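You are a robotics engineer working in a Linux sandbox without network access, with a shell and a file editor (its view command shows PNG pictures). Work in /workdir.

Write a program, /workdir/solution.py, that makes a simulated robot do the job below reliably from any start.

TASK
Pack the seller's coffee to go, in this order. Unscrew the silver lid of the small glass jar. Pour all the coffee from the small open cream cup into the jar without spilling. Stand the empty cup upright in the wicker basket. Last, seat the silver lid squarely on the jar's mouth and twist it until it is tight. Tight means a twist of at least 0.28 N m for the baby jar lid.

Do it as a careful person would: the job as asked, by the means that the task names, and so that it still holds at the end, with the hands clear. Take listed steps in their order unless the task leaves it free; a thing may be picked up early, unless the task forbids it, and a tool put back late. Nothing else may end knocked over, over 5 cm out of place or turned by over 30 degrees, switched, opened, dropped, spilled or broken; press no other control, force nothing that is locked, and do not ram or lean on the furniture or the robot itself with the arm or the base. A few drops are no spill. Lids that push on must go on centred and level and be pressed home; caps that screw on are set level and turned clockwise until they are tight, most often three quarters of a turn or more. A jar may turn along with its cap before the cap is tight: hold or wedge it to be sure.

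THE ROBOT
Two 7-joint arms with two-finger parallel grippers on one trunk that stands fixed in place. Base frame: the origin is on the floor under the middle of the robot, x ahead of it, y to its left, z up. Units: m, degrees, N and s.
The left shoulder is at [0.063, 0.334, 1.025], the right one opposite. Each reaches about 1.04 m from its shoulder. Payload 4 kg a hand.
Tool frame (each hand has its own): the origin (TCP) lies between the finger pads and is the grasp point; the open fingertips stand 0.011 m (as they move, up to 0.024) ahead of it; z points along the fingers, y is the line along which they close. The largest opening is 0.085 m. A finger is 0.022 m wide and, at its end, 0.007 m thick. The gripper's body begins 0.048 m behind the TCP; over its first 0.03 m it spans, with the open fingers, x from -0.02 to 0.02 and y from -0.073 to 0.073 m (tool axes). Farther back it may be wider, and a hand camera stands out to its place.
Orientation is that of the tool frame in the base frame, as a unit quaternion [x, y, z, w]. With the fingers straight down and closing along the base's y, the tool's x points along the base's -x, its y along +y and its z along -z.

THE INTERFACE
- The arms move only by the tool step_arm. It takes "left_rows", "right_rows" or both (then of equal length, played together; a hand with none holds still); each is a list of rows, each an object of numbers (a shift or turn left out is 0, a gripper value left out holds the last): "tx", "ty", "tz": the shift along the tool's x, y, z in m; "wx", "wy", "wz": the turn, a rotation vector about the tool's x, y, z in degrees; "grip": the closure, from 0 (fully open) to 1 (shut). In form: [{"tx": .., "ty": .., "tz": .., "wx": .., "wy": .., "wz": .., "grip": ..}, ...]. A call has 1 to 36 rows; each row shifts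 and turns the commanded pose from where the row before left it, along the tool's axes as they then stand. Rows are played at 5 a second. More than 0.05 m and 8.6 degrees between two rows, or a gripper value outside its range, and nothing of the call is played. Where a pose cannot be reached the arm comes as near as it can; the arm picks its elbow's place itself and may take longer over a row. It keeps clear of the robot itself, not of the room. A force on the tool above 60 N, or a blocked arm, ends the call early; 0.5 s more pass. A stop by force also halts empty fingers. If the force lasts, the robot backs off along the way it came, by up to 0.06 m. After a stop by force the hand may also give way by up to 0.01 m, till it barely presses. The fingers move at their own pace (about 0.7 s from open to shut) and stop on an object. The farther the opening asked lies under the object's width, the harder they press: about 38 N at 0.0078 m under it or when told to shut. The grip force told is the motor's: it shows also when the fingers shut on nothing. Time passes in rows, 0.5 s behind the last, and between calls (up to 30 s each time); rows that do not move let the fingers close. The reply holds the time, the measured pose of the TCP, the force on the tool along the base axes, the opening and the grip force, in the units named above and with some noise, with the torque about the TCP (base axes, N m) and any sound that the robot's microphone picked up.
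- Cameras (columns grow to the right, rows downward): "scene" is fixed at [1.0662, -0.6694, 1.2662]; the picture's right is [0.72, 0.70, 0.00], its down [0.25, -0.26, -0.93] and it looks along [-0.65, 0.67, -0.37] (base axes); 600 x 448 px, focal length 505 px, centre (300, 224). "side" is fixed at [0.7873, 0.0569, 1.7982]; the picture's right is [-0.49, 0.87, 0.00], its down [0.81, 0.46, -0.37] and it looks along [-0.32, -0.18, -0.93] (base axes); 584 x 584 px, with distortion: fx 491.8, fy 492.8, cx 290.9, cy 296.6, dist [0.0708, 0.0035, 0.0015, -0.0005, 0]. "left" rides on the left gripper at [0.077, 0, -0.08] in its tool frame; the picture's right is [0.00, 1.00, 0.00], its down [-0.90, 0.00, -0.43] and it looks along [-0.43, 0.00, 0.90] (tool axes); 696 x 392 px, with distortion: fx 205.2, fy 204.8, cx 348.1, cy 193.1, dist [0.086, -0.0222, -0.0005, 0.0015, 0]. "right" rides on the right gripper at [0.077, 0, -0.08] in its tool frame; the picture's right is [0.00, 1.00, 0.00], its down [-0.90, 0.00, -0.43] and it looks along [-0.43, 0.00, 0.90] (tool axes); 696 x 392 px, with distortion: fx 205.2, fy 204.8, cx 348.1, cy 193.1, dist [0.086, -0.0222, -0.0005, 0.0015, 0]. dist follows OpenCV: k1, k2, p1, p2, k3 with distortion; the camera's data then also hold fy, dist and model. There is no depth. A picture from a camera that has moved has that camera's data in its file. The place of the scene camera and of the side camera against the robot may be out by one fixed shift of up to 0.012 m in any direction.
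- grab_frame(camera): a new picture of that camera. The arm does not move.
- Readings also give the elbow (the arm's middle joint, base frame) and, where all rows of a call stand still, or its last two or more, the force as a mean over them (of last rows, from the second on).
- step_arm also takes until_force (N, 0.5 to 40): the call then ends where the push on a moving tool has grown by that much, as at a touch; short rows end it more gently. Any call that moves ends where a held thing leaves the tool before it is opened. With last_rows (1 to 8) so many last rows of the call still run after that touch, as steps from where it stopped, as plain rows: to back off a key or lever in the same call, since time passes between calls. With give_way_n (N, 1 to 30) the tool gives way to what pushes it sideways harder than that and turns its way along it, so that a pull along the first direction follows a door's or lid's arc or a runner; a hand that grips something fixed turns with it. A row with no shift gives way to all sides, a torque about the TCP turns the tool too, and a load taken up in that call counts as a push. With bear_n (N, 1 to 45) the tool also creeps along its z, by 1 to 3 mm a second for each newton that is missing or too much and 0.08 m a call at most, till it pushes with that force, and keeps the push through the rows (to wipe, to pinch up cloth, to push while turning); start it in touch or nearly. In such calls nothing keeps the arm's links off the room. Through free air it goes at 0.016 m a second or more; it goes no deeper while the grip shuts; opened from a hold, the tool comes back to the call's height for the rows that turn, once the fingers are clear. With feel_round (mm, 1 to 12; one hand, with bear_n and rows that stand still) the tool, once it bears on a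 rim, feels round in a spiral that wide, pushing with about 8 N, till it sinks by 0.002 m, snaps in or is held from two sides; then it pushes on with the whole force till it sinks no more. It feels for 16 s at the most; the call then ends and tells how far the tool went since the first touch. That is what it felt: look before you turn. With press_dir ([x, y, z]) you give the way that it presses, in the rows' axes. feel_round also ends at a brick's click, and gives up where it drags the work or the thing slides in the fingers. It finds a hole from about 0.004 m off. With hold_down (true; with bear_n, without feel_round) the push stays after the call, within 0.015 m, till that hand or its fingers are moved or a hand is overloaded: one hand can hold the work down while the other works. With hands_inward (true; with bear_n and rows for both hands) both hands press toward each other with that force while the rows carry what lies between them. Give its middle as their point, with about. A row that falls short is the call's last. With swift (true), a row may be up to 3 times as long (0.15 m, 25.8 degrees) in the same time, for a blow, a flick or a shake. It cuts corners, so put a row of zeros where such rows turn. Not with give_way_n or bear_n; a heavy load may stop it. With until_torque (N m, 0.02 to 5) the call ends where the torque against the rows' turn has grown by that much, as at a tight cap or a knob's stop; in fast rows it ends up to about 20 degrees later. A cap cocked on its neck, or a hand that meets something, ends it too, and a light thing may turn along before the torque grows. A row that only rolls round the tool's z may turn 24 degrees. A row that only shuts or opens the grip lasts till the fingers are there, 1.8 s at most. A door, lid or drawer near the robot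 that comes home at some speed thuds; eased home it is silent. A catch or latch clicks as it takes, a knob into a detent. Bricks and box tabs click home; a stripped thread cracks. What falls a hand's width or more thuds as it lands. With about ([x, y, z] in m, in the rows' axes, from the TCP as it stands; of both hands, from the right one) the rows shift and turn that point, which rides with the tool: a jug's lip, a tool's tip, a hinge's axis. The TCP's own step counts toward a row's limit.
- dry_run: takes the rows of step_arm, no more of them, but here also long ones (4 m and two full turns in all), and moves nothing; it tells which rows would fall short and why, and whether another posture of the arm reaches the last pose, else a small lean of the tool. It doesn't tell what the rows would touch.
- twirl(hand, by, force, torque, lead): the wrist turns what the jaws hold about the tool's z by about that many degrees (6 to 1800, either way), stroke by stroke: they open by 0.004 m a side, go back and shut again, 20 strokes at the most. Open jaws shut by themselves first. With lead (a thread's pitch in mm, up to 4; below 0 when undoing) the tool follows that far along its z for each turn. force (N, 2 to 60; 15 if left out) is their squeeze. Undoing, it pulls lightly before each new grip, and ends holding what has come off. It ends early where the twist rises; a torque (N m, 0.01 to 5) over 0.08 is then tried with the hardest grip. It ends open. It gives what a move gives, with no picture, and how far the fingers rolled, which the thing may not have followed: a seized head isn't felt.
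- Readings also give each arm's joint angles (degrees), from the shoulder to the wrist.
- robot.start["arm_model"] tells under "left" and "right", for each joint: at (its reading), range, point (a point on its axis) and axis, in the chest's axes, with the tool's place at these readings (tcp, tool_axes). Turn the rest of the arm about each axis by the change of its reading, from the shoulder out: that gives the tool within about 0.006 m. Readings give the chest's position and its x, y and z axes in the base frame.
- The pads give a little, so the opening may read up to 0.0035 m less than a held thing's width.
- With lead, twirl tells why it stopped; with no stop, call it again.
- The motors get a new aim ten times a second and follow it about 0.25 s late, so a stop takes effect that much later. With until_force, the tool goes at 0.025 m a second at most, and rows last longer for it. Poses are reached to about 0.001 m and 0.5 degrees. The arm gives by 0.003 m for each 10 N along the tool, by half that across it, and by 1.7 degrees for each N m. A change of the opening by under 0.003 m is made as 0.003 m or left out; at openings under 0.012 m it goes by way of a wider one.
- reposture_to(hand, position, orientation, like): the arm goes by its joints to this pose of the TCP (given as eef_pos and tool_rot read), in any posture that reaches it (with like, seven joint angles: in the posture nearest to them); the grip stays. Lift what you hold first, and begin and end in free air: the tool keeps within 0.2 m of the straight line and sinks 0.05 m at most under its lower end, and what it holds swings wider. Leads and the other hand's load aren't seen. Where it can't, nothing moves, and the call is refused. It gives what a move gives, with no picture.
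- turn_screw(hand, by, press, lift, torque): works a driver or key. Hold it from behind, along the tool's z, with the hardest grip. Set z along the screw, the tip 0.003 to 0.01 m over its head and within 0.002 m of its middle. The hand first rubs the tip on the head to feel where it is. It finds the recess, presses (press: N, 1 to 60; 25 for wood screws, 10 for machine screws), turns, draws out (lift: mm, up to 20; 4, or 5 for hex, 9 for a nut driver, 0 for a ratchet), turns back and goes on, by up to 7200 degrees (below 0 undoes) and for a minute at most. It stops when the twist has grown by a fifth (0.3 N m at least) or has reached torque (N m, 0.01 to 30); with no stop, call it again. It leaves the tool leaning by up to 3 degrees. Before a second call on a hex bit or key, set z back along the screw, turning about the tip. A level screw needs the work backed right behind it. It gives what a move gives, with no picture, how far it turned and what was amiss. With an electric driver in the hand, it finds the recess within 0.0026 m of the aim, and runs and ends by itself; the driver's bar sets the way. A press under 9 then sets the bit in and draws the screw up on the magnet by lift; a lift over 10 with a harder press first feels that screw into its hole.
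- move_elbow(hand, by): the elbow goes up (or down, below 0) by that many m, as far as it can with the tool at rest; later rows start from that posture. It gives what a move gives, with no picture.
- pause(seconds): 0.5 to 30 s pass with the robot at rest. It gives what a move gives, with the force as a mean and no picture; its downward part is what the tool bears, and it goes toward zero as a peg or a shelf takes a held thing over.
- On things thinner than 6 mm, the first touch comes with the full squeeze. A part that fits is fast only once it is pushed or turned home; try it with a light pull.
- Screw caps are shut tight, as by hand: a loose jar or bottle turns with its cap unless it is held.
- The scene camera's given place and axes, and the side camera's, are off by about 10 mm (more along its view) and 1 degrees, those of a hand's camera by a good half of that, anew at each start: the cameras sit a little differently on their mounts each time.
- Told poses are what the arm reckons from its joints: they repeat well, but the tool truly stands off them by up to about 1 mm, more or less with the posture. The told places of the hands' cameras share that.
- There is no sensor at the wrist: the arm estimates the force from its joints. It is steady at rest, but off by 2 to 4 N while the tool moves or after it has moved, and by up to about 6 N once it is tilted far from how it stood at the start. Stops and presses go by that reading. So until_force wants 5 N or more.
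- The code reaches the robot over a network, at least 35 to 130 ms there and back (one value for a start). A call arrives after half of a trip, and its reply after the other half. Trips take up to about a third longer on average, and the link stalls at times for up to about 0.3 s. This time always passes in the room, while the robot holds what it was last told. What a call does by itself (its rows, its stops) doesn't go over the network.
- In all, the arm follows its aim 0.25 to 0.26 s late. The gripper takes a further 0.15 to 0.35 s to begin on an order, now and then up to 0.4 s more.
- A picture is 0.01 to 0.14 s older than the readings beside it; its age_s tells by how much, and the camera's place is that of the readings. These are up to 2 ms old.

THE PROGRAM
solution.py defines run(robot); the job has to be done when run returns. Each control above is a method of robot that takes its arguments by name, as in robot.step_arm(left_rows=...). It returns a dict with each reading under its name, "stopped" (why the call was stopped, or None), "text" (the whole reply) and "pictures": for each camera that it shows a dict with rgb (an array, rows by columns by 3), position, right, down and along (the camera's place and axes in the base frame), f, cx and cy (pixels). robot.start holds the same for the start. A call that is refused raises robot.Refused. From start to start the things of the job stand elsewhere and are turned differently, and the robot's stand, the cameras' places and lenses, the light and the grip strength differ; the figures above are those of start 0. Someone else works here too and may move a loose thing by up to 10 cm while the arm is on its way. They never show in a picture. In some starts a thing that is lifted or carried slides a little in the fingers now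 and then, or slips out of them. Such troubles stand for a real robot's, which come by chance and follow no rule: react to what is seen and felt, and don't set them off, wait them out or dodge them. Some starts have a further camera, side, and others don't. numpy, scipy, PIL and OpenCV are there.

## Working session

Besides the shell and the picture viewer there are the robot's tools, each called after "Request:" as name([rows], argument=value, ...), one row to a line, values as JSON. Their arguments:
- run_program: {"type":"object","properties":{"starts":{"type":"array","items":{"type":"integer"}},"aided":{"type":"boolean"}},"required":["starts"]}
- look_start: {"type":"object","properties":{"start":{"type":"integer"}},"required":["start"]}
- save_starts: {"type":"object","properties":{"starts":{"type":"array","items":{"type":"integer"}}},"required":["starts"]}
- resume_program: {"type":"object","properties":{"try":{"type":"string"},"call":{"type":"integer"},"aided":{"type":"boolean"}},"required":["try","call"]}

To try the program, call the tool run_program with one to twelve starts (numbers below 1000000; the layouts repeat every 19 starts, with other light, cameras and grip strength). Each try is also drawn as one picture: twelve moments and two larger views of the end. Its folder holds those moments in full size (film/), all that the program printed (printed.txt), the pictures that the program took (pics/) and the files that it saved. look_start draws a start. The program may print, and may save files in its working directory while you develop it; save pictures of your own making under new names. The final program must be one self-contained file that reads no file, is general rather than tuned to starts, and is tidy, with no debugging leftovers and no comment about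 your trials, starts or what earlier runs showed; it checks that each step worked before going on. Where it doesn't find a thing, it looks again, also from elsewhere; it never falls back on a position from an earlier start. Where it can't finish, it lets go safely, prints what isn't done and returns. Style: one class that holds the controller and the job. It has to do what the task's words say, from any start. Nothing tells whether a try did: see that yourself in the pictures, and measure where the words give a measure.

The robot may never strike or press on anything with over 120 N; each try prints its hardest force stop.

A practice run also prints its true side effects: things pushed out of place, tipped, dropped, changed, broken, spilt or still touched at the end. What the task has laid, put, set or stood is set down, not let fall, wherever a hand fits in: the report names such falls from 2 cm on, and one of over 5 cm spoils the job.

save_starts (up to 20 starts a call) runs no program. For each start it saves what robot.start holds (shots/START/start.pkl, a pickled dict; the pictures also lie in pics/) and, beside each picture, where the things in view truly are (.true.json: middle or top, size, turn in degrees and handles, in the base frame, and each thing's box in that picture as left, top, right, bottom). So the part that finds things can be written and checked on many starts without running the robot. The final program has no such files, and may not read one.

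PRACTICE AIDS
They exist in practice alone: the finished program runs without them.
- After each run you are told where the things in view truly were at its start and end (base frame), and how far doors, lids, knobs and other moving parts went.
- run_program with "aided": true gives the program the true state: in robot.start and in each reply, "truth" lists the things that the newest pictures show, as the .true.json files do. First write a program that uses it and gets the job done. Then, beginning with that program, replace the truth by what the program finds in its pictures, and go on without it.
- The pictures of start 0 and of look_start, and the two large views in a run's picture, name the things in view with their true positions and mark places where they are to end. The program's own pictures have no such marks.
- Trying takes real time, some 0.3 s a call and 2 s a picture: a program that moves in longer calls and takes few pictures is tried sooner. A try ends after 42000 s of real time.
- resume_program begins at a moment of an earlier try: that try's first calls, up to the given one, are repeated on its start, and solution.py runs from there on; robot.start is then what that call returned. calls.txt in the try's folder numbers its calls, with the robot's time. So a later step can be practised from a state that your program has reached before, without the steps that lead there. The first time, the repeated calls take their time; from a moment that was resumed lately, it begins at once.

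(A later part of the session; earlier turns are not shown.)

```bash
cd /workdir && sed -n 740,1100p dev/main.py; cat dev/build.py
```

```text
            self.places['jar'] = best[1]
            self.glide((np.r_[best[1][:2], position[2]], rotation))
            self.put(self.raised(self.pose('right'), -0.012))
            self.find('jar')

    def hold_jar(self):
        """Closes the left hand round the jar while the right hand watches from above."""
        room, azimuth = self.best_hold(self.places)
        if room < 0.006:
            raise RuntimeError('there is no room to hold the jar')
        self.travel('right', self.at_height(self.lid_pose(azimuth), SAFE_HEIGHT))
        self.expect('jar')
        self.travel('left', self.holder_way(self.places['jar'], azimuth)[0])
        self.holder = self.holder_way(self.places['jar'], azimuth)
        self.open('left')
        for stage, options in ((1, {'shift': 0.025}), (2, {'shift': 0.01, 'until_force': 10})):
            self.expect('jar')
            self.holder = self.holder_way(self.places['jar'], azimuth)
            self.move('left', [self.holder[stage]], **options)
        self.expect('jar')
        self.shut_on('left', 'jar', 2 * SHAPES['jar'][0])
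        self.expect('jar')
        return azimuth

    def release_jar(self):
        if self.holder is not None:
            high, front, _ = self.holder
            self.open('left')
            if self.pose('left')[0][2] < high[0][2] - 0.02:
                self.push('left', [front, high], shift=0.02, turn=5)
            self.holder = None
        self.park_left()

    def regrip_lid(self, pose):
        lid_width = 2 * SHAPES['lid'][0]
        self.open('right', lid_width + 0.014)
        self.move('right', [pose], shift=0.015)
        if np.linalg.norm(self.pose('right')[0] - pose[0]) > 0.0025:
            self.move('right', [pose])
        self.shut_on('right', 'lid', lid_width)

    def lid_lifts(self):
        """Pulls lightly on the lid; a lid that stays on is left as it was."""
        pose = self.pose('right')
        if not self.push('right', [self.raised(pose, 0.014)], shift=0.002, until_force=9):
            return True
        self.push('right', [pose], shift=0.002)
        return False

    def let_go(self):
        """Sets down what is held and takes both hands clear."""
        if self.held:
            with suppress(RuntimeError):
                self.rise('right')
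                self.put_aside()
        if self.held:
            with suppress(RuntimeError):
                self.push('right', [self.at_height(self.pose('right'), TABLE)], shift=0.004, until_force=6)
        self.open('right', self.width('right') + 0.015)
        self.rise('right')
        self.open('right')
        self.release_jar()

    # ------------------------------------------------------------------ the job

    def survey(self):
        """Finds the things, the error of the camera's mount and the free room on the table."""
        self.park_left()
        pictures = []
        for view in OVERVIEWS:
            self.travel('right', self.view_pose(self.point(view, 0), view[2], 0.42))
            pictures.append(self.snap())
        self.places = {'jar': self.best_sighting(pictures, 'jar')}
        self.find('jar')
        for askew, pitch in ((60, 70), (-60, 70), (0, LOOK_DOWN_PITCH)):
            jar = self.point(self.places['jar'], SHAPES['jar'][3])
            self.travel('right', self.view_pose(jar, self.radial('right', jar) + askew, 0.2, pitch))
            pictures.append(self.snap())
        sightings = [(picture, *self.search(picture, *self.look_of('jar'), self.places['jar'], 0.02)) for picture in pictures]
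        if min(match for _, match, _ in sightings[-3:]) < LOOKS['lid'][3]:
            raise RuntimeError('the jar was not seen from all sides')
        mount, jar, misfit = self.calibrate([(picture, place) for picture, match, place in sightings if match > LOOKS['lid'][3]])
        if misfit > 0.8:
            raise RuntimeError('the views of the jar do not agree')
        self.mount = mount
        self.places = {'jar': jar, **{name: self.best_sighting(pictures[:3], name) for name in ('cup', 'basket')}}
        for name in ('basket', 'cup'):
            from_afar = self.places[name]
            self.find(name)
            if np.linalg.norm(self.places[name][:2] - from_afar[:2]) > 0.025:
                raise RuntimeError(f'the {name} was moved')
        self.map_table(pictures)

    def look_round(self):
        """Finds the things anew, and with them whether the lid is on the jar."""
        jar = self.places['jar']
        self.travel('right', self.view_pose(self.point(jar, 0), self.radial('right', jar), 0.27))
        picture = self.snap()
        shut, opened = (self.search(picture, look, height, jar, 0.13)[0] - LOOKS[look][3]
                        for look, height in (('lid', SHAPES['jar'][3]), ('neck', NECK_HEIGHT)))
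        if max(shut, opened) > 0:
            self.jar_open = opened > shut
        if self.jar_open:
            self.places.setdefault('lid', jar)
        else:
            self.places.pop('lid', None)
        for name in list(self.places):
            self.find(name)

    def unscrew(self):
        if self.jar_open:
            return
        self.make_room(cup_to_take=self.cup_full)
        azimuth = self.hold_jar()
        rise = THREAD_LEAD * STROKE / 360
        maybe_loose, self.lid_loosened = self.lid_loosened, True
        for stroke in range(12):
            lifted = 0.002 if maybe_loose else min(stroke * rise, THREAD_DEPTH)
            self.regrip_lid(self.raised(self.lid_pose(azimuth - STROKE / 2), lifted))
            if maybe_loose and stroke == 0 and self.lid_lifts():
                break
            self.move('right', [self.raised(self.lid_pose(azimuth + STROKE / 2), lifted + rise)], turn=6)
            if (maybe_loose or stroke >= 3) and self.lid_lifts():
                break
        else:
            raise RuntimeError('the lid does not come off')
        self.jar_open = True
        self.note_grip('lid')
        self.glide(self.at_height(self.lid_pose(azimuth), SAFE_HEIGHT - 0.03))
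        self.put_aside()
        self.release_jar()
        self.find('lid')

    def pouring_way(self, side, azimuth, tilts):
        """Poses that tip the cup over a front corner, that lip staying over the jar's mouth."""
        top, axes = self.grip
        spout = self.heading(90 * np.round(self.azimuth(axes[2]) / 90) + 45 * side)
        rim = self.outline(*SHAPES['cup'][:3], 360)
        lip = top + axes @ rim[np.argmax(rim @ spout)]
        way = []
        for tilt in tilts:
            tipped = self.turn(np.cross(UP, spout), tilt) @ axes.T
            swing = self.turn(UP, azimuth - self.azimuth(tipped[:, 2]))
            gap = np.interp(tilt, [0, 20, 30, 40, 50, 70], [0.064, 0.059, 0.052, 0.041, 0.031, 0.021])
            over = self.point(self.places['jar'], MOUTH_HEIGHT + gap) - 0.007 * swing @ spout
            way.append((over - swing @ tipped @ lip, swing @ tipped))
        return way

    def backed_off(self, pose, distance):
        return pose[0] - distance * (self.heading(self.azimuth(pose[1][:, 2])) - 0.2 * UP), pose[1]

    def pour_choice(self):
        """The corner to pour over and the hand's azimuth that keep the wrist best within its range."""
        obstacles = self.obstacles(['cup', 'jar'])
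        hand = self.hand_points(self.held_width)
        options = []
        for side in (-1, 1):
            for askew in (-50, -35, -20, 20, 35, 50):
                azimuth = self.radial('right', self.places['jar']) + askew
                pour = self.pouring_way(side, azimuth, range(0, 113, 8))
                joints, room = self.reading['right_joint angles'], self.clearance(hand, pour[::2], obstacles)
                for pose in self.soft_way(self.backed_off(pour[0], 0.09)):
                    joints, spare = self.posture('right', pose, joints)
                    room = min(room, spare + 0.02)
                for pose in pour:
                    joints, spare = self.posture('right', pose, joints)
                    room = min(room, spare, 0.003 * abs(joints[5]))
                swing = self.wrap(azimuth - self.azimuth(self.pose('right')[1][:, 2]))
                options.append((room - 0.00005 * abs(swing), side, azimuth))
        return max(options)[1:]

    def pour(self):
        if not self.cup_full:
            return
        if not self.jar_open:
            self.unscrew()
        self.make_room(cup_to_take=True)
        self.take('cup', 0.085)
        self.check_grip()
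        for _ in range(ATTEMPTS):
            side, azimuth = self.pour_choice()
            for distance in (0.09, 0.05):
                self.glide(self.backed_off(self.pouring_way(side, azimuth, [0])[0], distance))
                if not self.stays('jar'):
                    break
            else:
                break
        else:
            raise RuntimeError('the jar keeps moving')
        self.check_grip()
        self.glide(self.pouring_way(side, azimuth, [0])[0])
        self.move('right', self.pouring_way(side, azimuth, np.r_[1, 3, 6, np.arange(9, 112, 3.2)]), turn=8.5)
        self.call('pause', seconds=2.5)
        self.move('right', self.pouring_way(side, azimuth, np.arange(108, -1, -4)), turn=8.5)
        self.glide(self.backed_off(self.pose('right'), 0.1))
        self.follow_grip()
        (top, axes), (position, rotation) = self.grip, self.pose('right')
        if self.shows_coffee(self.snap(), position + rotation @ (top - 0.045 * axes[:, 2])):
            raise RuntimeError('there is still coffee in the cup')
        self.cup_full = False

    def basket_pose(self):
        """The pose in which the held cup stands in the basket with most room round the hand."""
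        basket = self.places['basket']
        obstacles = self.obstacles(['cup'])
        hand = self.hand_points(self.opening_for(self.held_width))
        options = []
        for askew in range(-60, 61, 15):
            azimuth = self.radial('right', basket) + askew
            for beyond in (-0.03, -0.015, 0, 0.01, 0.02):
                pose = self.standing_pose([*(basket + beyond * self.heading(azimuth))[:2], azimuth], BASKET_FLOOR)
                room = min(self.clearance(hand, [pose], obstacles), self.spare_reach('right', [self.raised(pose, 0.13)]))
                if room > 0.004:
                    options.append((room - 0.3 * abs(beyond) - 0.003 * (askew / 60) ** 2, pose))
        if not options:
            raise RuntimeError('the cup cannot be put into the basket')
        return max(options, key=lambda option: option[0])[1]

    def cup_is_in_basket(self):
        return np.linalg.norm(self.places['cup'][:2] - self.places['basket'][:2]) < 0.06

    def stow_cup(self):
        if self.held is None:
            if self.cup_is_in_basket():
                return
            self.take('cup', 0.085)
        self.find('basket')
        self.glide(self.raised(self.basket_pose(), 0.13), shift=0.03, turn=7)
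        self.follow_grip()
        pose = self.basket_pose()
        self.places['cup'] = pose[0]
        self.glide(self.raised(pose, 0.1))
        self.put(pose)
        self.find('basket')
        self.find('cup')
        if not self.cup_is_in_basket():
            raise RuntimeError('the cup is not in the basket')

    def clear_lid_from_jar(self):
        """Moves the lid away if it lies where the left hand is to hold the jar."""
        others = {name: place for name, place in self.places.items() if name != 'lid'}
        room, azimuth = self.best_hold(self.places)
        holder = self.holder_way(self.places['jar'], azimuth)
        if room < min(0.014, self.best_hold(others)[0]) or self.best_grasp('lid', self.places, holder)[0] < 0.01:
            self.take('lid', 0.1)
            self.put_aside(self.holder_way(self.places['jar'], self.best_hold(others)[1]))
            self.find('lid')
            self.find('jar')

    def shut_jar(self):
        self.unscrew()
        self.find('lid')
        self.find('jar')
        if not self.shows_coffee(self.snap(), self.point(self.places['jar'], 0.01)):
            raise RuntimeError('there is no coffee in the jar')
        self.clear_lid_from_jar()
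        self.make_room(cup_to_take=False)
        azimuth = self.hold_jar()
        self.take('lid', 0.085)
        self.seat_lid(azimuth)
        if self.tighten(azimuth) < 180:
            raise RuntimeError('the lid sits askew')
        self.open('right', 0.072)
        self.rise('right')
        self.expect('jar')
        self.release_jar()
        self.find('jar')

    def seat_lid(self, azimuth):
        """Sets the held lid level on the jar and lets it sink onto the thread."""
        place, foot = [*self.places['jar'][:2], azimuth + STROKE / 2], SHAPES['jar'][3] - SHAPES['lid'][3] + THREAD_DEPTH
        self.check_grip()
        self.glide(self.at_height(self.standing_pose(place, foot), self.pose('right')[0][2]), shift=0.03, turn=7)
        self.check_grip()
        self.glide(self.raised(self.standing_pose(place, foot), 0.02))
        self.check_grip()
        seat = self.standing_pose(place, foot)
        self.glide(self.raised(seat, 0.014))
        self.push('right', [self.raised(seat, -0.006)], shift=0.001, until_force=6)
        if self.pose('right')[0][2] > seat[0][2] + 0.006:
            self.play('right', [{}] * 4, bear_n=10, feel_round=4)
        if self.pose('right')[0][2] > seat[0][2] + 0.006:
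            raise RuntimeError('the lid does not find its seat')
        self.held, self.jar_open = None, False
        del self.places['lid']

    def tighten(self, azimuth):
        """Turns the seated lid in small steps till both wrists feel that it is tight; returns the turn it took."""
        turned, twists, bias = 0, [0.0] * 6, 0.0
        for stroke in range(1, 10):
            sunk = min(turned / 360 * THREAD_LEAD, THREAD_DEPTH)
            self.regrip_lid(self.raised(self.lid_pose(azimuth + STROKE / 2), THREAD_DEPTH - sunk))
            left_at_rest = self.reading['left_ft_torque'][2]
            while turned < stroke * STROKE:
                step = 4 if twists[-1] - bias > 0.3 else 8
                sink = step / 360 * THREAD_LEAD if sunk < THREAD_DEPTH else 0.0
                if self.play('right', [{'wz': step / 2, 'tz': sink / 2}] * 2 + [{}] * 2):
                    raise RuntimeError('the hand was stopped while it turned the lid')
                turned += step
                twists.append((self.reading['right_ft_torque'][2] - self.reading['left_ft_torque'][2] + left_at_rest) / 2)
                bias = np.clip(np.median(twists), 0, 0.15)
                if min(twists[-2:]) - bias > 2 * TIGHT or np.mean(twists[-6:]) - bias > 1.5 * TIGHT:
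                    return turned
        raise RuntimeError('the lid does not get tight')

    def attempt(self, step):
        """Does a step, if need be several times over, and tells whether it worked."""
        for attempt in range(ATTEMPTS):
            try:
                if attempt > 0 and step != self.survey:
                    self.look_round()
                step()
                return True
            except RuntimeError as trouble:
                print(f'Trouble: {trouble}.')
                with suppress(RuntimeError):
                    self.let_go()
        return False

    def work(self):
        steps = [(self.survey, 'finding the things'), (self.unscrew, 'unscrewing the lid'),
                 (self.pour, 'pouring the coffee'), (self.stow_cup, 'standing the cup in the basket'),
                 (self.shut_jar, 'screwing the lid on tight')]
        for index, (step, _) in enumerate(steps):
            if not self.attempt(step):
                print('Not done: ' + ', '.join(words for _, words in steps[index:]) + '.')
                return
        print('The coffee is packed.')


def run(robot):
    CoffeePacker(robot).work()
import sys
s=open('/workdir/dev/main.py').read()
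if len(sys.argv)>1 and __name__=='__main__': open('/workdir/solution.py','w').write(s+''.join(open('/workdir/dev/%s.py'%a).read() for a in sys.argv[1:] if a!='final'))
```

```bash
cd /workdir && python3 dev/build.py final && cmp dev/main.py solution.py && python3 -m pyflakes solution.py 2>&1 | head; python3 -c "import solution"; grep -nE "open\(['\"].*\.|pickle|truth|TODO|start [0-9]" solution.py | head; cp solution.py dev/main_v4.py
```

```text
python3.13: No module named pyflakes
669:            self.open('right', self.opening_for(width))
707:        self.open('right', self.opening_for(self.held_width) - 0.003)
775:        self.open('right', lid_width + 0.014)
798:        self.open('right', self.width('right') + 0.015)
1002:        self.open('right', 0.072)
```

Request:
run_program(starts=[100,101,102,103,104,105,106,107,108,109,110,111])

```text
start 100: the program ran to its end; ended at 355 s after 192 calls; force stops 0; side effects: none; picture: runs/022_start100/film.png
truly, at the start (base frame, m): baby jar middle [0.63, -0.1, 0.831], turned 180.0 degrees; snack cup middle [0.644, -0.328, 0.826], turned 124.0 degrees; wicker basket top [0.565, 0.219, 0.807], turned 68.0 degrees; wicker basket middle [0.565, 0.219, 0.841], turned 68.0 degrees; baby jar lid middle [0.63, -0.1, 0.858], turned 180.0 degrees
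truly, at the end (base frame, m): baby jar middle [0.629, -0.103, 0.831], turned -176.0 degrees; snack cup middle [0.563, 0.216, 0.833], turned 153.0 degrees; wicker basket top [0.565, 0.219, 0.807], turned 68.0 degrees; baby jar lid middle [0.629, -0.103, 0.858], turned -129.0 degrees; pepper-labeled shaker flap middle [0.766, -0.128, 0.865], turned to -0.0 degrees (shut 0.0, open 120.0); salt-labeled shaker flap middle [0.77, -0.217, 0.865], turned to -0.0 degrees (shut 0.0, open 120.0); pepper-labeled shaker top middle [0.79, -0.13, 0.858], turned 175.0 degrees; pepper-labeled shaker middle [0.79, -0.13, 0.83], turned 175.0 degrees; kitchen scale tare button middle [0.764, -0.02, 0.819], slid to -0.0 (shut 0.0, open 0.002); salt-labeled shaker top middle [0.79, -0.215, 0.858], turned -176.0 degrees; salt-labeled shaker middle [0.79, -0.215, 0.83], turned -176.0 degrees; scale power switch middle [0.764, 0.102, 0.822], slid to 0.0 (shut 0.0, open 0.008); kitchen scale middle [0.85, 0.035, 0.809], turned -90.0 degrees; serving bowl middle [0.81, -0.365, 0.83], turned 180.0 degrees; wicker basket middle [0.565, 0.219, 0.841], turned 68.0 degrees; coin middle [0.76, 0.2, 0.801], turned 180.0 degrees
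truly, parts that move: salt-labeled shaker flap turns from 0 (shut) to 120 (open) degrees: -0 at the start, -0 to -0 on the way, -0 at the end; pepper-labeled shaker flap turns from 0 (shut) to 120 (open) degrees: -0 at the start, -0 to -0 on the way, -0 at the end; kitchen scale tare button slides from 0 (shut) to 2 (open) mm: -0 at the start, -0 to -0 on the way, -0 at the end; scale power switch slides from 0 (shut) to 8 (open) mm: 0 at the start, 0 to 0 on the way, 0 at the end; dial turns from 0 (shut) to 355 (open) degrees: 0 at the start, 0 to 0 on the way, 0 at the end
The coffee is packed.

start 101: the program ran to its end; ended at 350 s after 191 calls; force stops 0; side effects: none; picture: runs/022_start101/film.png
truly, at the start (base frame, m): baby jar middle [0.68, -0.05, 0.831], turned 180.0 degrees; snack cup middle [0.611, -0.192, 0.826], turned 140.0 degrees; wicker basket top [0.62, 0.245, 0.807], turned 89.0 degrees; wicker basket middle [0.62, 0.245, 0.841], turned 89.0 degrees; baby jar lid middle [0.68, -0.05, 0.858], turned 180.0 degrees
truly, at the end (base frame, m): baby jar middle [0.677, -0.052, 0.831], turned -176.0 degrees; snack cup middle [0.628, 0.257, 0.833], turned 137.0 degrees; wicker basket top [0.62, 0.245, 0.807], turned 89.0 degrees; baby jar lid middle [0.677, -0.052, 0.858], turned -108.0 degrees; pepper-labeled shaker flap middle [0.816, -0.078, 0.865], turned to -0.0 degrees (shut 0.0, open 120.0); salt-labeled shaker flap middle [0.82, -0.167, 0.865], turned to -0.0 degrees (shut 0.0, open 120.0); pepper-labeled shaker top middle [0.84, -0.08, 0.858], turned 175.0 degrees; pepper-labeled shaker middle [0.84, -0.08, 0.83], turned 175.0 degrees; kitchen scale tare button middle [0.814, 0.03, 0.819], slid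 to -0.0 (shut 0.0, open 0.002); salt-labeled shaker top middle [0.84, -0.165, 0.858], turned -176.0 degrees; salt-labeled shaker middle [0.84, -0.165, 0.83], turned -176.0 degrees; scale power switch middle [0.814, 0.152, 0.822], slid to 0.0 (shut 0.0, open 0.008); kitchen scale middle [0.9, 0.085, 0.809], turned -90.0 degrees; wicker basket middle [0.62, 0.245, 0.841], turned 89.0 degrees; serving bowl middle [0.86, -0.315, 0.83], turned 180.0 degrees; coin middle [0.81, 0.25, 0.801], turned 180.0 degrees
truly, parts that move: salt-labeled shaker flap turns from 0 (shut) to 120 (open) degrees: -0 at the start, -0 to -0 on the way, -0 at the end; pepper-labeled shaker flap turns from 0 (shut) to 120 (open) degrees: -0 at the start, -0 to -0 on the way, -0 at the end; kitchen scale tare button slides from 0 (shut) to 2 (open) mm: -0 at the start, -0 to -0 on the way, -0 at the end; scale power switch slides from 0 (shut) to 8 (open) mm: 0 at the start, 0 to 0 on the way, 0 at the end; dial turns from 0 (shut) to 355 (open) degrees: 0 at the start, 0 to 0 on the way, 0 at the end
The coffee is packed.

start 102: the program ran to its end; ended at 345 s after 194 calls; force stops 0; side effects: none; picture: runs/022_start102/film.png
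truly, at the start (base frame, m): baby jar middle [0.63, -0.1, 0.831], turned 180.0 degrees; snack cup middle [0.64, -0.203, 0.826], turned 49.0 degrees; wicker basket top [0.572, 0.214, 0.807], turned 175.0 degrees; wicker basket middle [0.572, 0.214, 0.841], turned 175.0 degrees; baby jar lid middle [0.63, -0.1, 0.858], turned 180.0 degrees
truly, at the end (base frame, m): baby jar middle [0.629, -0.1, 0.831], turned -178.0 degrees; snack cup middle [0.579, 0.219, 0.833], turned 31.0 degrees; wicker basket top [0.572, 0.214, 0.807], turned 175.0 degrees; baby jar lid middle [0.629, -0.1, 0.858], turned -110.0 degrees; pepper-labeled shaker flap middle [0.766, -0.128, 0.865], turned to -0.0 degrees (shut 0.0, open 120.0); salt-labeled shaker flap middle [0.77, -0.217, 0.865], turned to -0.0 degrees (shut 0.0, open 120.0); pepper-labeled shaker top middle [0.79, -0.13, 0.858], turned 175.0 degrees; pepper-labeled shaker middle [0.79, -0.13, 0.83], turned 175.0 degrees; kitchen scale tare button middle [0.764, -0.02, 0.819], slid to -0.0 (shut 0.0, open 0.002); salt-labeled shaker top middle [0.79, -0.215, 0.858], turned -176.0 degrees; salt-labeled shaker middle [0.79, -0.215, 0.83], turned -176.0 degrees; scale power switch middle [0.764, 0.102, 0.822], slid to 0.0 (shut 0.0, open 0.008); kitchen scale middle [0.85, 0.035, 0.809], turned -90.0 degrees; wicker basket middle [0.572, 0.214, 0.841], turned 175.0 degrees; serving bowl middle [0.81, -0.365, 0.83], turned 180.0 degrees; coin middle [0.76, 0.2, 0.801], turned 180.0 degrees
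truly, parts that move: salt-labeled shaker flap turns from 0 (shut) to 120 (open) degrees: -0 at the start, -0 to -0 on the way, -0 at the end; pepper-labeled shaker flap turns from 0 (shut) to 120 (open) degrees: -0 at the start, -0 to -0 on the way, -0 at the end; kitchen scale tare button slides from 0 (shut) to 2 (open) mm: -0 at the start, -0 to -0 on the way, -0 at the end; scale power switch slides from 0 (shut) to 8 (open) mm: 0 at the start, 0 to 0 on the way, 0 at the end; dial turns from 0 (shut) to 355 (open) degrees: 0 at the start, 0 to 0 on the way, 0 at the end
The coffee is packed.

start 103: the program ran to its end; ended at 351 s after 194 calls; force stops 0; side effects: none; picture: runs/022_start103/film.png
truly, at the start (base frame, m): baby jar middle [0.63, -0.1, 0.831], turned 180.0 degrees; snack cup middle [0.665, -0.384, 0.826], turned 93.0 degrees; wicker basket top [0.569, 0.1, 0.807], turned 161.0 degrees; wicker basket middle [0.569, 0.1, 0.841], turned 161.0 degrees; baby jar lid middle [0.63, -0.1, 0.858], turned 180.0 degrees
truly, at the end (base frame, m): baby jar middle [0.63, -0.101, 0.831], turned -179.0 degrees; snack cup middle [0.578, 0.107, 0.833], turned 116.0 degrees; wicker basket top [0.569, 0.1, 0.807], turned 161.0 degrees; baby jar lid middle [0.63, -0.101, 0.858], turned -111.0 degrees; pepper-labeled shaker flap middle [0.766, -0.128, 0.865], turned to -0.0 degrees (shut 0.0, open 120.0); salt-labeled shaker flap middle [0.77, -0.217, 0.865], turned to -0.0 degrees (shut 0.0, open 120.0); pepper-labeled shaker top middle [0.79, -0.13, 0.858], turned 175.0 degrees; pepper-labeled shaker middle [0.79, -0.13, 0.83], turned 175.0 degrees; kitchen scale tare button middle [0.764, -0.02, 0.819], slid to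 -0.0 (shut 0.0, open 0.002); salt-labeled shaker top middle [0.79, -0.215, 0.858], turned -176.0 degrees; wicker basket middle [0.569, 0.1, 0.841], turned 161.0 degrees; salt-labeled shaker middle [0.79, -0.215, 0.83], turned -176.0 degrees; scale power switch middle [0.764, 0.102, 0.822], slid to 0.0 (shut 0.0, open 0.008); kitchen scale middle [0.85, 0.035, 0.809], turned -90.0 degrees; serving bowl middle [0.81, -0.365, 0.83], turned 180.0 degrees; coin middle [0.76, 0.2, 0.801], turned 180.0 degrees
truly, parts that move: salt-labeled shaker flap turns from 0 (shut) to 120 (open) degrees: -0 at the start, -0 to -0 on the way, -0 at the end; pepper-labeled shaker flap turns from 0 (shut) to 120 (open) degrees: -0 at the start, -0 to -0 on the way, -0 at the end; kitchen scale tare button slides from 0 (shut) to 2 (open) mm: -0 at the start, -0 to -0 on the way, -0 at the end; scale power switch slides from 0 (shut) to 8 (open) mm: 0 at the start, 0 to 0 on the way, 0 at the end; dial turns from 0 (shut) to 355 (open) degrees: 0 at the start, 0 to 0 on the way, 0 at the end
The coffee is packed.

start 104: the program ran to its end; ended at 347 s after 194 calls; force stops 0; side effects: none; picture: runs/022_start104/film.png
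truly, at the start (base frame, m): baby jar middle [0.68, -0.1, 0.831], turned 180.0 degrees; snack cup middle [0.599, -0.338, 0.826], turned -94.0 degrees; wicker basket top [0.622, 0.272, 0.807], turned 93.0 degrees; baby jar lid middle [0.68, -0.1, 0.858], turned 180.0 degrees
truly, at the end (base frame, m): baby jar middle [0.677, -0.1, 0.831], turned -175.0 degrees; snack cup middle [0.627, 0.28, 0.833], turned -42.0 degrees; wicker basket top [0.622, 0.272, 0.807], turned 93.0 degrees; baby jar lid middle [0.677, -0.1, 0.858], turned -110.0 degrees; pepper-labeled shaker flap middle [0.816, -0.128, 0.865], turned to -0.0 degrees (shut 0.0, open 120.0); salt-labeled shaker flap middle [0.82, -0.217, 0.865], turned to -0.0 degrees (shut 0.0, open 120.0); pepper-labeled shaker top middle [0.84, -0.13, 0.858], turned 175.0 degrees; pepper-labeled shaker middle [0.84, -0.13, 0.83], turned 175.0 degrees; kitchen scale tare button middle [0.814, -0.02, 0.819], slid to -0.0 (shut 0.0, open 0.002); salt-labeled shaker top middle [0.84, -0.215, 0.858], turned -176.0 degrees; salt-labeled shaker middle [0.84, -0.215, 0.83], turned -176.0 degrees; scale power switch middle [0.814, 0.102, 0.822], slid to 0.0 (shut 0.0, open 0.008); kitchen scale middle [0.9, 0.035, 0.809], turned -90.0 degrees; serving bowl middle [0.86, -0.365, 0.83], turned 180.0 degrees; coin middle [0.81, 0.2, 0.801], turned 180.0 degrees; wicker basket middle [0.622, 0.272, 0.841], turned 93.0 degrees
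truly, parts that move: pepper-labeled shaker flap turns from 0 (shut) to 120 (open) degrees: -0 at the start, -0 to -0 on the way, -0 at the end; salt-labeled shaker flap turns from 0 (shut) to 120 (open) degrees: -0 at the start, -0 to -0 on the way, -0 at the end; kitchen scale tare button slides from 0 (shut) to 2 (open) mm: -0 at the start, -0 to -0 on the way, -0 at the end; scale power switch slides from 0 (shut) to 8 (open) mm: 0 at the start, 0 to 0 on the way, 0 at the end; dial turns from 0 (shut) to 355 (open) degrees: 0 at the start, 0 to 0 on the way, 0 at the end
The coffee is packed.

start 105: the program ran to its end; ended at 303 s after 165 calls; force stops 0; side effects: none; picture: runs/022_start105/film.png
truly, at the start (base frame, m): baby jar middle [0.68, -0.1, 0.831], turned 180.0 degrees; snack cup middle [0.576, -0.353, 0.826], turned -92.0 degrees; wicker basket top [0.621, 0.17, 0.807], turned 88.0 degrees; wicker basket middle [0.621, 0.17, 0.841], turned 88.0 degrees; baby jar lid middle [0.68, -0.1, 0.858], turned 180.0 degrees
truly, at the end (base frame, m): baby jar middle [0.678, -0.1, 0.831], turned -176.0 degrees; snack cup middle [0.573, -0.166, 0.826], turned -72.0 degrees; wicker basket top [0.621, 0.17, 0.807], turned 88.0 degrees; wicker basket middle [0.621, 0.17, 0.841], turned 88.0 degrees; scale power switch middle [0.814, 0.102, 0.822], slid to 0.0 (shut 0.0, open 0.008); coin middle [0.81, 0.2, 0.801], turned 180.0 degrees; coin middle [0.81, 0.245, 0.801], turned -110.0 degrees; kitchen scale tare button middle [0.814, -0.02, 0.819], slid to -0.0 (shut 0.0, open 0.002)
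truly, parts that move: pepper-labeled shaker flap turns from 0 (shut) to 120 (open) degrees: -0 at the start, -0 to -0 on the way, -0 at the end; salt-labeled shaker flap turns from 0 (shut) to 120 (open) degrees: -0 at the start, -0 to -0 on the way, -0 at the end; kitchen scale tare button slides from 0 (shut) to 2 (open) mm: -0 at the start, -0 to -0 on the way, -0 at the end; scale power switch slides from 0 (shut) to 8 (open) mm: 0 at the start, 0 to 0 on the way, 0 at the end; dial turns from 0 (shut) to 355 (open) degrees: 0 at the start, 0 to 0 on the way, 0 at the end
Trouble: the right hand fell short of its goal.
Trouble: the cup is nowhere to be seen.
Trouble: the cup is nowhere to be seen.
Trouble: the cup is nowhere to be seen.
Trouble: the cup is nowhere to be seen.
Not done: pouring the coffee, standing the cup in the basket, screwing the lid on tight.

start 106: the program ran to its end; ended at 350 s after 192 calls; force stops 0; side effects: none; picture: runs/022_start106/film.png
truly, at the start (base frame, m): baby jar middle [0.63, -0.15, 0.831], turned 180.0 degrees; snack cup middle [0.487, -0.12, 0.826], turned -174.0 degrees; wicker basket top [0.577, 0.306, 0.807], turned -180.0 degrees; baby jar lid middle [0.63, -0.15, 0.858], turned 180.0 degrees; pepper-labeled shaker flap middle [0.766, -0.178, 0.865], turned to -0.0 degrees (shut 0.0, open 120.0); salt-labeled shaker flap middle [0.77, -0.267, 0.865], turned to -0.0 degrees (shut 0.0, open 120.0); wicker basket middle [0.577, 0.306, 0.841], turned -180.0 degrees
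truly, at the end (base frame, m): baby jar middle [0.631, -0.149, 0.831], turned -180.0 degrees; snack cup middle [0.583, 0.309, 0.833], turned -145.0 degrees; wicker basket top [0.577, 0.306, 0.807], turned -180.0 degrees; baby jar lid middle [0.631, -0.149, 0.858], turned 1.0 degrees; pepper-labeled shaker flap middle [0.766, -0.178, 0.865], turned to -0.0 degrees (shut 0.0, open 120.0); salt-labeled shaker flap middle [0.77, -0.267, 0.865], turned to -0.0 degrees (shut 0.0, open 120.0); pepper-labeled shaker top middle [0.79, -0.18, 0.858], turned 175.0 degrees; pepper-labeled shaker middle [0.79, -0.18, 0.83], turned 175.0 degrees; kitchen scale tare button middle [0.764, -0.07, 0.819], slid to -0.0 (shut 0.0, open 0.002); salt-labeled shaker top middle [0.79, -0.265, 0.858], turned -176.0 degrees; salt-labeled shaker middle [0.79, -0.265, 0.83], turned -176.0 degrees; scale power switch middle [0.764, 0.052, 0.822], slid to 0.0 (shut 0.0, open 0.008); kitchen scale middle [0.85, -0.015, 0.809], turned -90.0 degrees; serving bowl middle [0.81, -0.415, 0.83], turned 180.0 degrees; coin middle [0.76, 0.15, 0.801], turned 180.0 degrees; dial middle [0.99, -0.17, 0.848], turned to 0.0 degrees (shut 0.0, open 355.0)
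truly, parts that move: pepper-labeled shaker flap turns from 0 (shut) to 120 (open) degrees: -0 at the start, -0 to -0 on the way, -0 at the end; salt-labeled shaker flap turns from 0 (shut) to 120 (open) degrees: -0 at the start, -0 to -0 on the way, -0 at the end; kitchen scale tare button slides from 0 (shut) to 2 (open) mm: -0 at the start, -0 to -0 on the way, -0 at the end; scale power switch slides from 0 (shut) to 8 (open) mm: 0 at the start, 0 to 0 on the way, 0 at the end; dial turns from 0 (shut) to 355 (open) degrees: 0 at the start, 0 to 0 on the way, 0 at the end
The coffee is packed.

start 107: the program ran to its end; ended at 368 s after 193 calls; force stops 0; side effects: none; picture: runs/022_start107/film.png
truly, at the start (base frame, m): baby jar middle [0.63, -0.15, 0.831], turned 180.0 degrees; snack cup middle [0.618, -0.372, 0.826], turned -74.0 degrees; wicker basket top [0.6, 0.139, 0.807], turned 92.0 degrees; wicker basket middle [0.6, 0.139, 0.841], turned 92.0 degrees; baby jar lid middle [0.63, -0.15, 0.858], turned 180.0 degrees
truly, at the end (base frame, m): baby jar middle [0.629, -0.15, 0.831], turned -178.0 degrees; snack cup middle [0.601, 0.14, 0.833], turned -48.0 degrees; wicker basket top [0.6, 0.139, 0.807], turned 92.0 degrees; baby jar lid middle [0.629, -0.15, 0.858], turned -92.0 degrees; pepper-labeled shaker flap middle [0.766, -0.178, 0.865], turned to -0.0 degrees (shut 0.0, open 120.0); salt-labeled shaker flap middle [0.77, -0.267, 0.865], turned to -0.0 degrees (shut 0.0, open 120.0); pepper-labeled shaker top middle [0.79, -0.18, 0.858], turned 175.0 degrees; pepper-labeled shaker middle [0.79, -0.18, 0.83], turned 175.0 degrees; kitchen scale tare button middle [0.764, -0.07, 0.819], slid to -0.0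 (shut 0.0, open 0.002); salt-labeled shaker top middle [0.79, -0.265, 0.858], turned -176.0 degrees; salt-labeled shaker middle [0.79, -0.265, 0.83], turned -176.0 degrees; scale power switch middle [0.764, 0.052, 0.822], slid to 0.0 (shut 0.0, open 0.008); wicker basket middle [0.6, 0.139, 0.841], turned 92.0 degrees; kitchen scale middle [0.85, -0.015, 0.809], turned -90.0 degrees; serving bowl middle [0.81, -0.415, 0.83], turned 180.0 degrees; coin middle [0.76, 0.15, 0.801], turned 180.0 degrees
truly, parts that move: salt-labeled shaker flap turns from 0 (shut) to 120 (open) degrees: -0 at the start, -0 to -0 on the way, -0 at the end; pepper-labeled shaker flap turns from 0 (shut) to 120 (open) degrees: -0 at the start, -0 to -0 on the way, -0 at the end; kitchen scale tare button slides from 0 (shut) to 2 (open) mm: -0 at the start, -0 to -0 on the way, -0 at the end; scale power switch slides from 0 (shut) to 8 (open) mm: 0 at the start, 0 to 0 on the way, 0 at the end; dial turns from 0 (shut) to 355 (open) degrees: 0 at the start, 0 to 0 on the way, 0 at the end
The coffee is packed.

start 108: the program ran to its end; ended at 349 s after 192 calls; force stops 0; side effects: none; picture: runs/022_start108/film.png
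truly, at the start (base frame, m): baby jar middle [0.63, -0.05, 0.831], turned 180.0 degrees; snack cup middle [0.552, -0.369, 0.826], turned -37.0 degrees; wicker basket top [0.566, 0.19, 0.807], turned 1.0 degrees; wicker basket middle [0.566, 0.19, 0.841], turned 1.0 degrees; baby jar lid middle [0.63, -0.05, 0.858], turned 180.0 degrees; scale power switch middle [0.764, 0.152, 0.822], slid to 0.0 (shut 0.0, open 0.008); kitchen scale tare button middle [0.764, 0.03, 0.819], slid to -0.0 (shut 0.0, open 0.002); pepper-labeled shaker flap middle [0.766, -0.078, 0.865], turned to -0.0 degrees (shut 0.0, open 120.0)
truly, at the end (base frame, m): baby jar middle [0.629, -0.049, 0.831], turned -175.0 degrees; snack cup middle [0.562, 0.191, 0.833], turned 1.0 degrees; wicker basket top [0.566, 0.19, 0.807], turned 1.0 degrees; baby jar lid middle [0.629, -0.049, 0.858], turned -129.0 degrees; pepper-labeled shaker flap middle [0.766, -0.078, 0.865], turned to -0.0 degrees (shut 0.0, open 120.0); salt-labeled shaker flap middle [0.77, -0.167, 0.865], turned to -0.0 degrees (shut 0.0, open 120.0); pepper-labeled shaker top middle [0.79, -0.08, 0.858], turned 175.0 degrees; pepper-labeled shaker middle [0.79, -0.08, 0.83], turned 175.0 degrees; kitchen scale tare button middle [0.764, 0.03, 0.819], slid to -0.0 (shut 0.0, open 0.002); salt-labeled shaker top middle [0.79, -0.165, 0.858], turned -176.0 degrees; salt-labeled shaker middle [0.79, -0.165, 0.83], turned -176.0 degrees; wicker basket middle [0.566, 0.19, 0.841], turned 1.0 degrees; scale power switch middle [0.764, 0.152, 0.822], slid to 0.0 (shut 0.0, open 0.008); kitchen scale middle [0.85, 0.085, 0.809], turned -90.0 degrees; serving bowl middle [0.81, -0.315, 0.83], turned 180.0 degrees; coin middle [0.76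, 0.25, 0.801], turned 180.0 degrees
truly, parts that move: scale power switch slides from 0 (shut) to 8 (open) mm: 0 at the start, 0 to 0 on the way, 0 at the end; kitchen scale tare button slides from 0 (shut) to 2 (open) mm: -0 at the start, -0 to -0 on the way, -0 at the end; pepper-labeled shaker flap turns from 0 (shut) to 120 (open) degrees: -0 at the start, -0 to -0 on the way, -0 at the end; salt-labeled shaker flap turns from 0 (shut) to 120 (open) degrees: -0 at the start, -0 to -0 on the way, -0 at the end
The coffee is packed.

start 109: the program ran to its end; ended at 381 s after 194 calls; force stops 0; side effects: none; picture: runs/022_start109/film.png
truly, at the start (base frame, m): baby jar middle [0.63, -0.1, 0.831], turned 180.0 degrees; snack cup middle [0.621, -0.404, 0.826], turned 98.0 degrees; wicker basket top [0.6, 0.17, 0.807], turned -90.0 degrees; baby jar lid middle [0.63, -0.1, 0.858], turned 180.0 degrees; wicker basket middle [0.6, 0.17, 0.841], turned -90.0 degrees
truly, at the end (base frame, m): baby jar middle [0.63, -0.101, 0.831], turned -178.0 degrees; snack cup middle [0.606, 0.181, 0.833], turned 134.0 degrees; wicker basket top [0.6, 0.17, 0.807], turned -90.0 degrees; baby jar lid middle [0.63, -0.101, 0.858], turned -110.0 degrees; pepper-labeled shaker flap middle [0.766, -0.128, 0.865], turned to -0.0 degrees (shut 0.0, open 120.0); salt-labeled shaker flap middle [0.77, -0.217, 0.865], turned to -0.0 degrees (shut 0.0, open 120.0); pepper-labeled shaker top middle [0.79, -0.13, 0.858], turned 175.0 degrees; pepper-labeled shaker middle [0.79, -0.13, 0.83], turned 175.0 degrees; kitchen scale tare button middle [0.764, -0.02, 0.819], slid to -0.0 (shut 0.0, open 0.002); salt-labeled shaker top middle [0.79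, -0.215, 0.858], turned -176.0 degrees; salt-labeled shaker middle [0.79, -0.215, 0.83], turned -176.0 degrees; scale power switch middle [0.764, 0.102, 0.822], slid to 0.0 (shut 0.0, open 0.008); wicker basket middle [0.6, 0.17, 0.841], turned -90.0 degrees; kitchen scale middle [0.85, 0.035, 0.809], turned -90.0 degrees; serving bowl middle [0.81, -0.365, 0.83], turned 180.0 degrees; coin middle [0.76, 0.2, 0.801], turned 180.0 degrees
truly, parts that move: salt-labeled shaker flap turns from 0 (shut) to 120 (open) degrees: -0 at the start, -0 to -0 on the way, -0 at the end; pepper-labeled shaker flap turns from 0 (shut) to 120 (open) degrees: -0 at the start, -0 to -0 on the way, -0 at the end; kitchen scale tare button slides from 0 (shut) to 2 (open) mm: -0 at the start, -0 to -0 on the way, -0 at the end; scale power switch slides from 0 (shut) to 8 (open) mm: 0 at the start, 0 to 0 on the way, 0 at the end; dial turns from 0 (shut) to 355 (open) degrees: 0 at the start, 0 to 0 on the way, 0 at the end
The coffee is packed.

start 110: the program ran to its end; ended at 376 s after 210 calls; force stops 0; side effects: none; picture: runs/022_start110/film.png
truly, at the start (base frame, m): baby jar middle [0.63, -0.05, 0.831], turned 180.0 degrees; snack cup middle [0.634, -0.126, 0.826], turned 6.0 degrees; wicker basket top [0.581, 0.245, 0.807], turned -83.0 degrees; wicker basket middle [0.581, 0.245, 0.841], turned -83.0 degrees; baby jar lid middle [0.63, -0.05, 0.858], turned 180.0 degrees; scale power switch middle [0.764, 0.152, 0.822], slid to 0.0 (shut 0.0, open 0.008)
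truly, at the end (base frame, m): baby jar middle [0.63, -0.013, 0.831], turned -177.0 degrees; snack cup middle [0.582, 0.248, 0.833], turned 3.0 degrees; wicker basket top [0.581, 0.245, 0.807], turned -83.0 degrees; baby jar lid middle [0.63, -0.013, 0.858], turned -131.0 degrees; pepper-labeled shaker flap middle [0.766, -0.078, 0.865], turned to -0.0 degrees (shut 0.0, open 120.0); kitchen scale tare button middle [0.764, 0.03, 0.819], slid to -0.0 (shut 0.0, open 0.002); pepper-labeled shaker top middle [0.79, -0.08, 0.858], turned 175.0 degrees; pepper-labeled shaker middle [0.79, -0.08, 0.83], turned 175.0 degrees; salt-labeled shaker flap middle [0.77, -0.167, 0.865], turned to -0.0 degrees (shut 0.0, open 120.0); salt-labeled shaker top middle [0.79, -0.165, 0.858], turned -176.0 degrees; salt-labeled shaker middle [0.79, -0.165, 0.83], turned -176.0 degrees; scale power switch middle [0.764, 0.152, 0.822], slid to 0.0 (shut 0.0, open 0.008); wicker basket middle [0.581, 0.245, 0.841], turned -83.0 degrees; kitchen scale middle [0.85, 0.085, 0.809], turned -90.0 degrees; coin middle [0.76, 0.25, 0.801], turned 180.0 degrees; serving bowl middle [0.81, -0.315, 0.83], turned 180.0 degrees
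truly, parts that move: scale power switch slides from 0 (shut) to 8 (open) mm: 0 at the start, 0 to 0 on the way, 0 at the end; salt-labeled shaker flap turns from 0 (shut) to 120 (open) degrees: -0 at the start, -0 to -0 on the way, -0 at the end; pepper-labeled shaker flap turns from 0 (shut) to 120 (open) degrees: -0 at the start, -0 to -0 on the way, -0 at the end; kitchen scale tare button slides from 0 (shut) to 2 (open) mm: -0 at the start, -0 to -0 on the way, -0 at the end; dial turns from 0 (shut) to 355 (open) degrees: 0 at the start, 0 to 0 on the way, 0 at the end
The coffee is packed.

start 111: the program ran to its end; ended at 364 s after 193 calls; force stops 0; side effects: none; picture: runs/022_start111/film.png
truly, at the start (base frame, m): baby jar middle [0.63, -0.15, 0.831], turned 180.0 degrees; snack cup middle [0.554, -0.418, 0.826], turned -93.0 degrees; wicker basket top [0.551, 0.328, 0.807], turned -99.0 degrees
truly, at the end (base frame, m): baby jar middle [0.628, -0.15, 0.831], turned -175.0 degrees; snack cup middle [0.56, 0.336, 0.833], turned -51.0 degrees; wicker basket top [0.551, 0.328, 0.807], turned -99.0 degrees; baby jar lid middle [0.628, -0.15, 0.858], turned -110.0 degrees; pepper-labeled shaker flap middle [0.766, -0.178, 0.865], turned to -0.0 degrees (shut 0.0, open 120.0); salt-labeled shaker flap middle [0.77, -0.267, 0.865], turned to -0.0 degrees (shut 0.0, open 120.0); pepper-labeled shaker top middle [0.79, -0.18, 0.858], turned 175.0 degrees; pepper-labeled shaker middle [0.79, -0.18, 0.83], turned 175.0 degrees; kitchen scale tare button middle [0.764, -0.07, 0.819], slid to -0.0 (shut 0.0, open 0.002); salt-labeled shaker top middle [0.79, -0.265, 0.858], turned -176.0 degrees; salt-labeled shaker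 middle [0.79, -0.265, 0.83], turned -176.0 degrees; scale power switch middle [0.764, 0.052, 0.822], slid to 0.0 (shut 0.0, open 0.008); kitchen scale middle [0.85, -0.015, 0.809], turned -90.0 degrees; serving bowl middle [0.81, -0.415, 0.83], turned 180.0 degrees; coin middle [0.76, 0.15, 0.801], turned 180.0 degrees; dial middle [0.99, -0.17, 0.848], turned to 0.0 degrees (shut 0.0, open 355.0)
truly, parts that move: salt-labeled shaker flap turns from 0 (shut) to 120 (open) degrees: -0 at the start, -0 to -0 on the way, -0 at the end; pepper-labeled shaker flap turns from 0 (shut) to 120 (open) degrees: -0 at the start, -0 to -0 on the way, -0 at the end; kitchen scale tare button slides from 0 (shut) to 2 (open) mm: -0 at the start, -0 to -0 on the way, -0 at the end; scale power switch slides from 0 (shut) to 8 (open) mm: 0 at the start, 0 to 0 on the way, 0 at the end; dial turns from 0 (shut) to 355 (open) degrees: 0 at the start, 0 to 0 on the way, 0 at the end; spray bottle trigger turns from 0 (shut) to 20 (open) degrees: -0 at the start, -0 to -0 on the way, -0 at the end
The coffee is packed.
```

View /workdir/runs/022_start105/film.png

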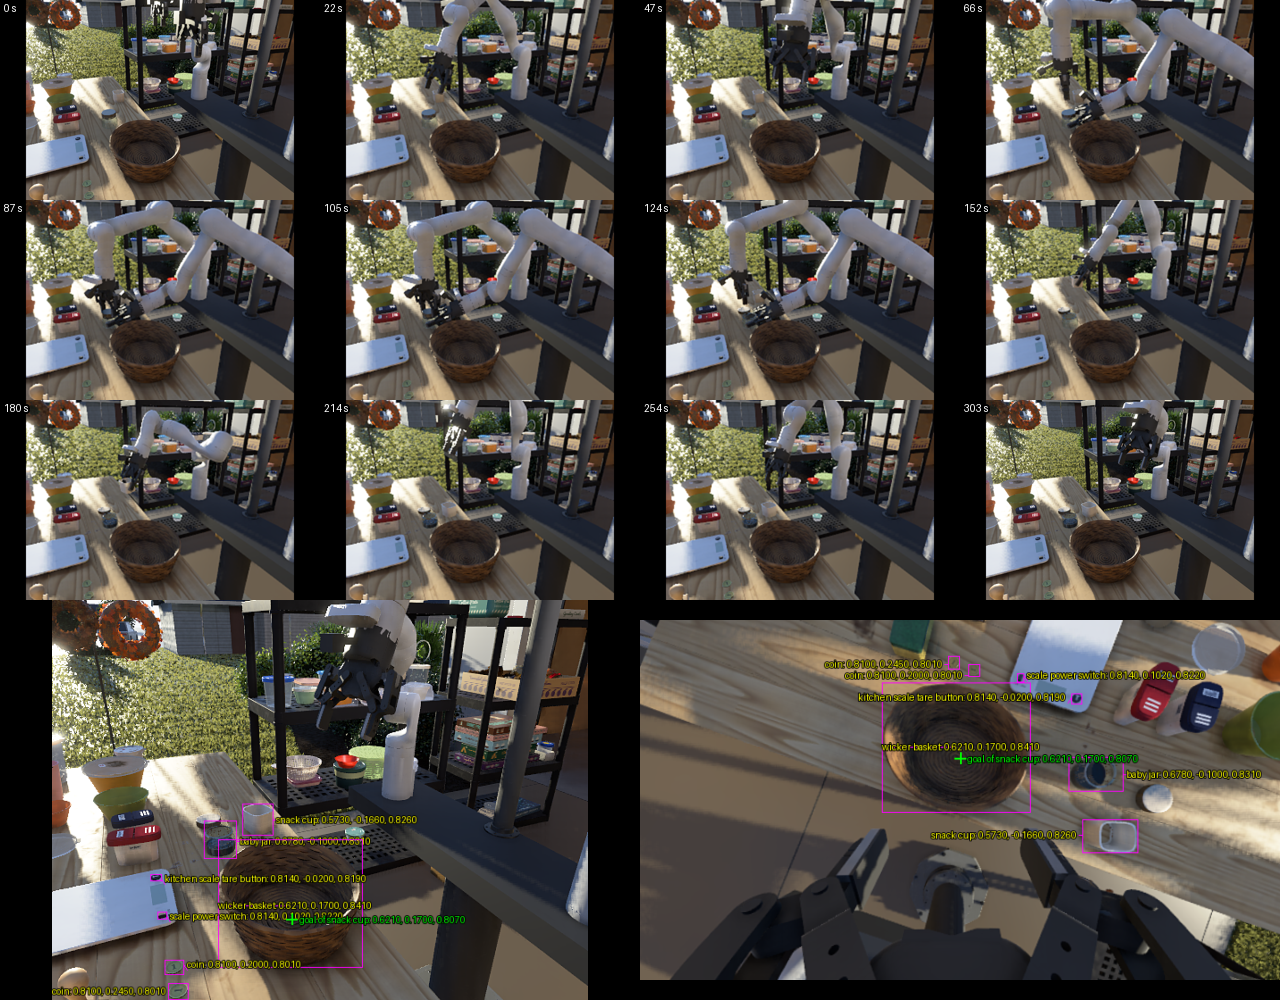

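```bash
cd /workdir && ls runs/022_start105 runs/022_start105/pics | head -100 && cut -c1-220 runs/022_start105/calls.txt | sed -n 55,130p
```

```text
runs/022_start105:
calls.txt
film
film.png
pics
printed.txt
solution.py

runs/022_start105/pics:
000_left.json
000_left.png
000_right.json
000_right.png
000_scene.json
000_scene.png
000_side.json
000_side.png
005_right.json
005_right.png
007_right.json
007_right.png
009_right.json
009_right.png
012_right.json
012_right.png
015_right.json
015_right.png
018_right.json
018_right.png
020_right.json
020_right.png
023_right.json
023_right.png
025_right.json
025_right.png
028_right.json
028_right.png
032_right.json
032_right.png
034_right.json
034_right.png
037_right.json
037_right.png
039_right.json
039_right.png
064_right.json
064_right.png
067_right.json
067_right.png
070_right.json
070_right.png
083_right.json
083_right.png
086_right.json
086_right.png
088_right.json
088_right.png
091_right.json
091_right.png
094_right.json
094_right.png
097_right.json
097_right.png
099_right.json
099_right.png
102_right.json
102_right.png
103_right.json
103_right.png
109_right.json
109_right.png
114_right.json
114_right.png
124_right.json
124_right.png
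125_right.json
125_right.png
128_right.json
128_right.png
130_right.json
130_right.png
132_right.json
132_right.png
135_right.json
135_right.png
137_right.json
137_right.png
139_right.json
139_right.png
144_right.json
144_right.png
145_right.json
145_right.png
147_right.json
147_right.png
149_right.json
149_right.png
151_right.json
151_right.png
154_right.json
55 117.2 s step_arm
56 120.8 s step_arm
57 122.0 s step_arm
58 123.5 s step_arm
59 124.9 s step_arm
60 126.3 s step_arm
61 129.0 s step_arm
62 135.8 s reposture_to
63 137.2 s step_arm
64 137.2 s grab_frame
65 138.8 s step_arm
66 140.0 s step_arm
67 140.0 s grab_frame
68 142.9 s step_arm
69 143.0 s grab_frame
70 144.4 s step_arm
71 144.5 s grab_frame
72 146.9 s step_arm
73 148.8 s step_arm
74 148.8 s grab_frame
75 152.1 s step_arm
76 152.1 s grab_frame
77 158.4 s step_arm
78 158.5 s grab_frame
79 160.1 s step_arm
80 160.1 s grab_frame
81 160.2 s grab_frame
82 162.0 s step_arm
83 169.8 s step_arm
84 170.6 s step_arm
85 171.3 s step_arm
86 171.4 s grab_frame
87 179.7 s step_arm
88 180.9 s step_arm
89 183.2 s step_arm
90 183.3 s grab_frame
91 184.7 s step_arm
92 187.9 s step_arm
93 189.1 s step_arm
94 190.8 s step_arm
95 192.1 s step_arm
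96 193.2 s step_arm
97 194.0 s step_arm
98 200.2 s reposture_to
99 200.2 s grab_frame
100 200.5 s grab_frame
101 201.8 s step_arm
102 201.8 s grab_frame
103 203.5 s step_arm
104 203.6 s grab_frame
105 208.8 s reposture_to
106 208.8 s grab_frame
107 213.9 s reposture_to
108 213.9 s grab_frame
109 216.9 s step_arm
110 216.9 s grab_frame
111 221.0 s step_arm
112 221.1 s grab_frame
113 223.1 s step_arm
114 223.8 s step_arm
115 225.9 s step_arm
116 226.0 s grab_frame
117 226.2 s grab_frame
118 227.9 s step_arm
119 227.9 s grab_frame
120 229.6 s step_arm
121 229.7 s grab_frame
122 235.2 s reposture_to
123 235.3 s grab_frame
124 240.3 s reposture_to
125 240.4 s grab_frame
126 243.2 s step_arm
127 243.3 s grab_frame
128 247.2 s step_arm
129 247.2 s grab_frame
130 249.3 s step_arm
```

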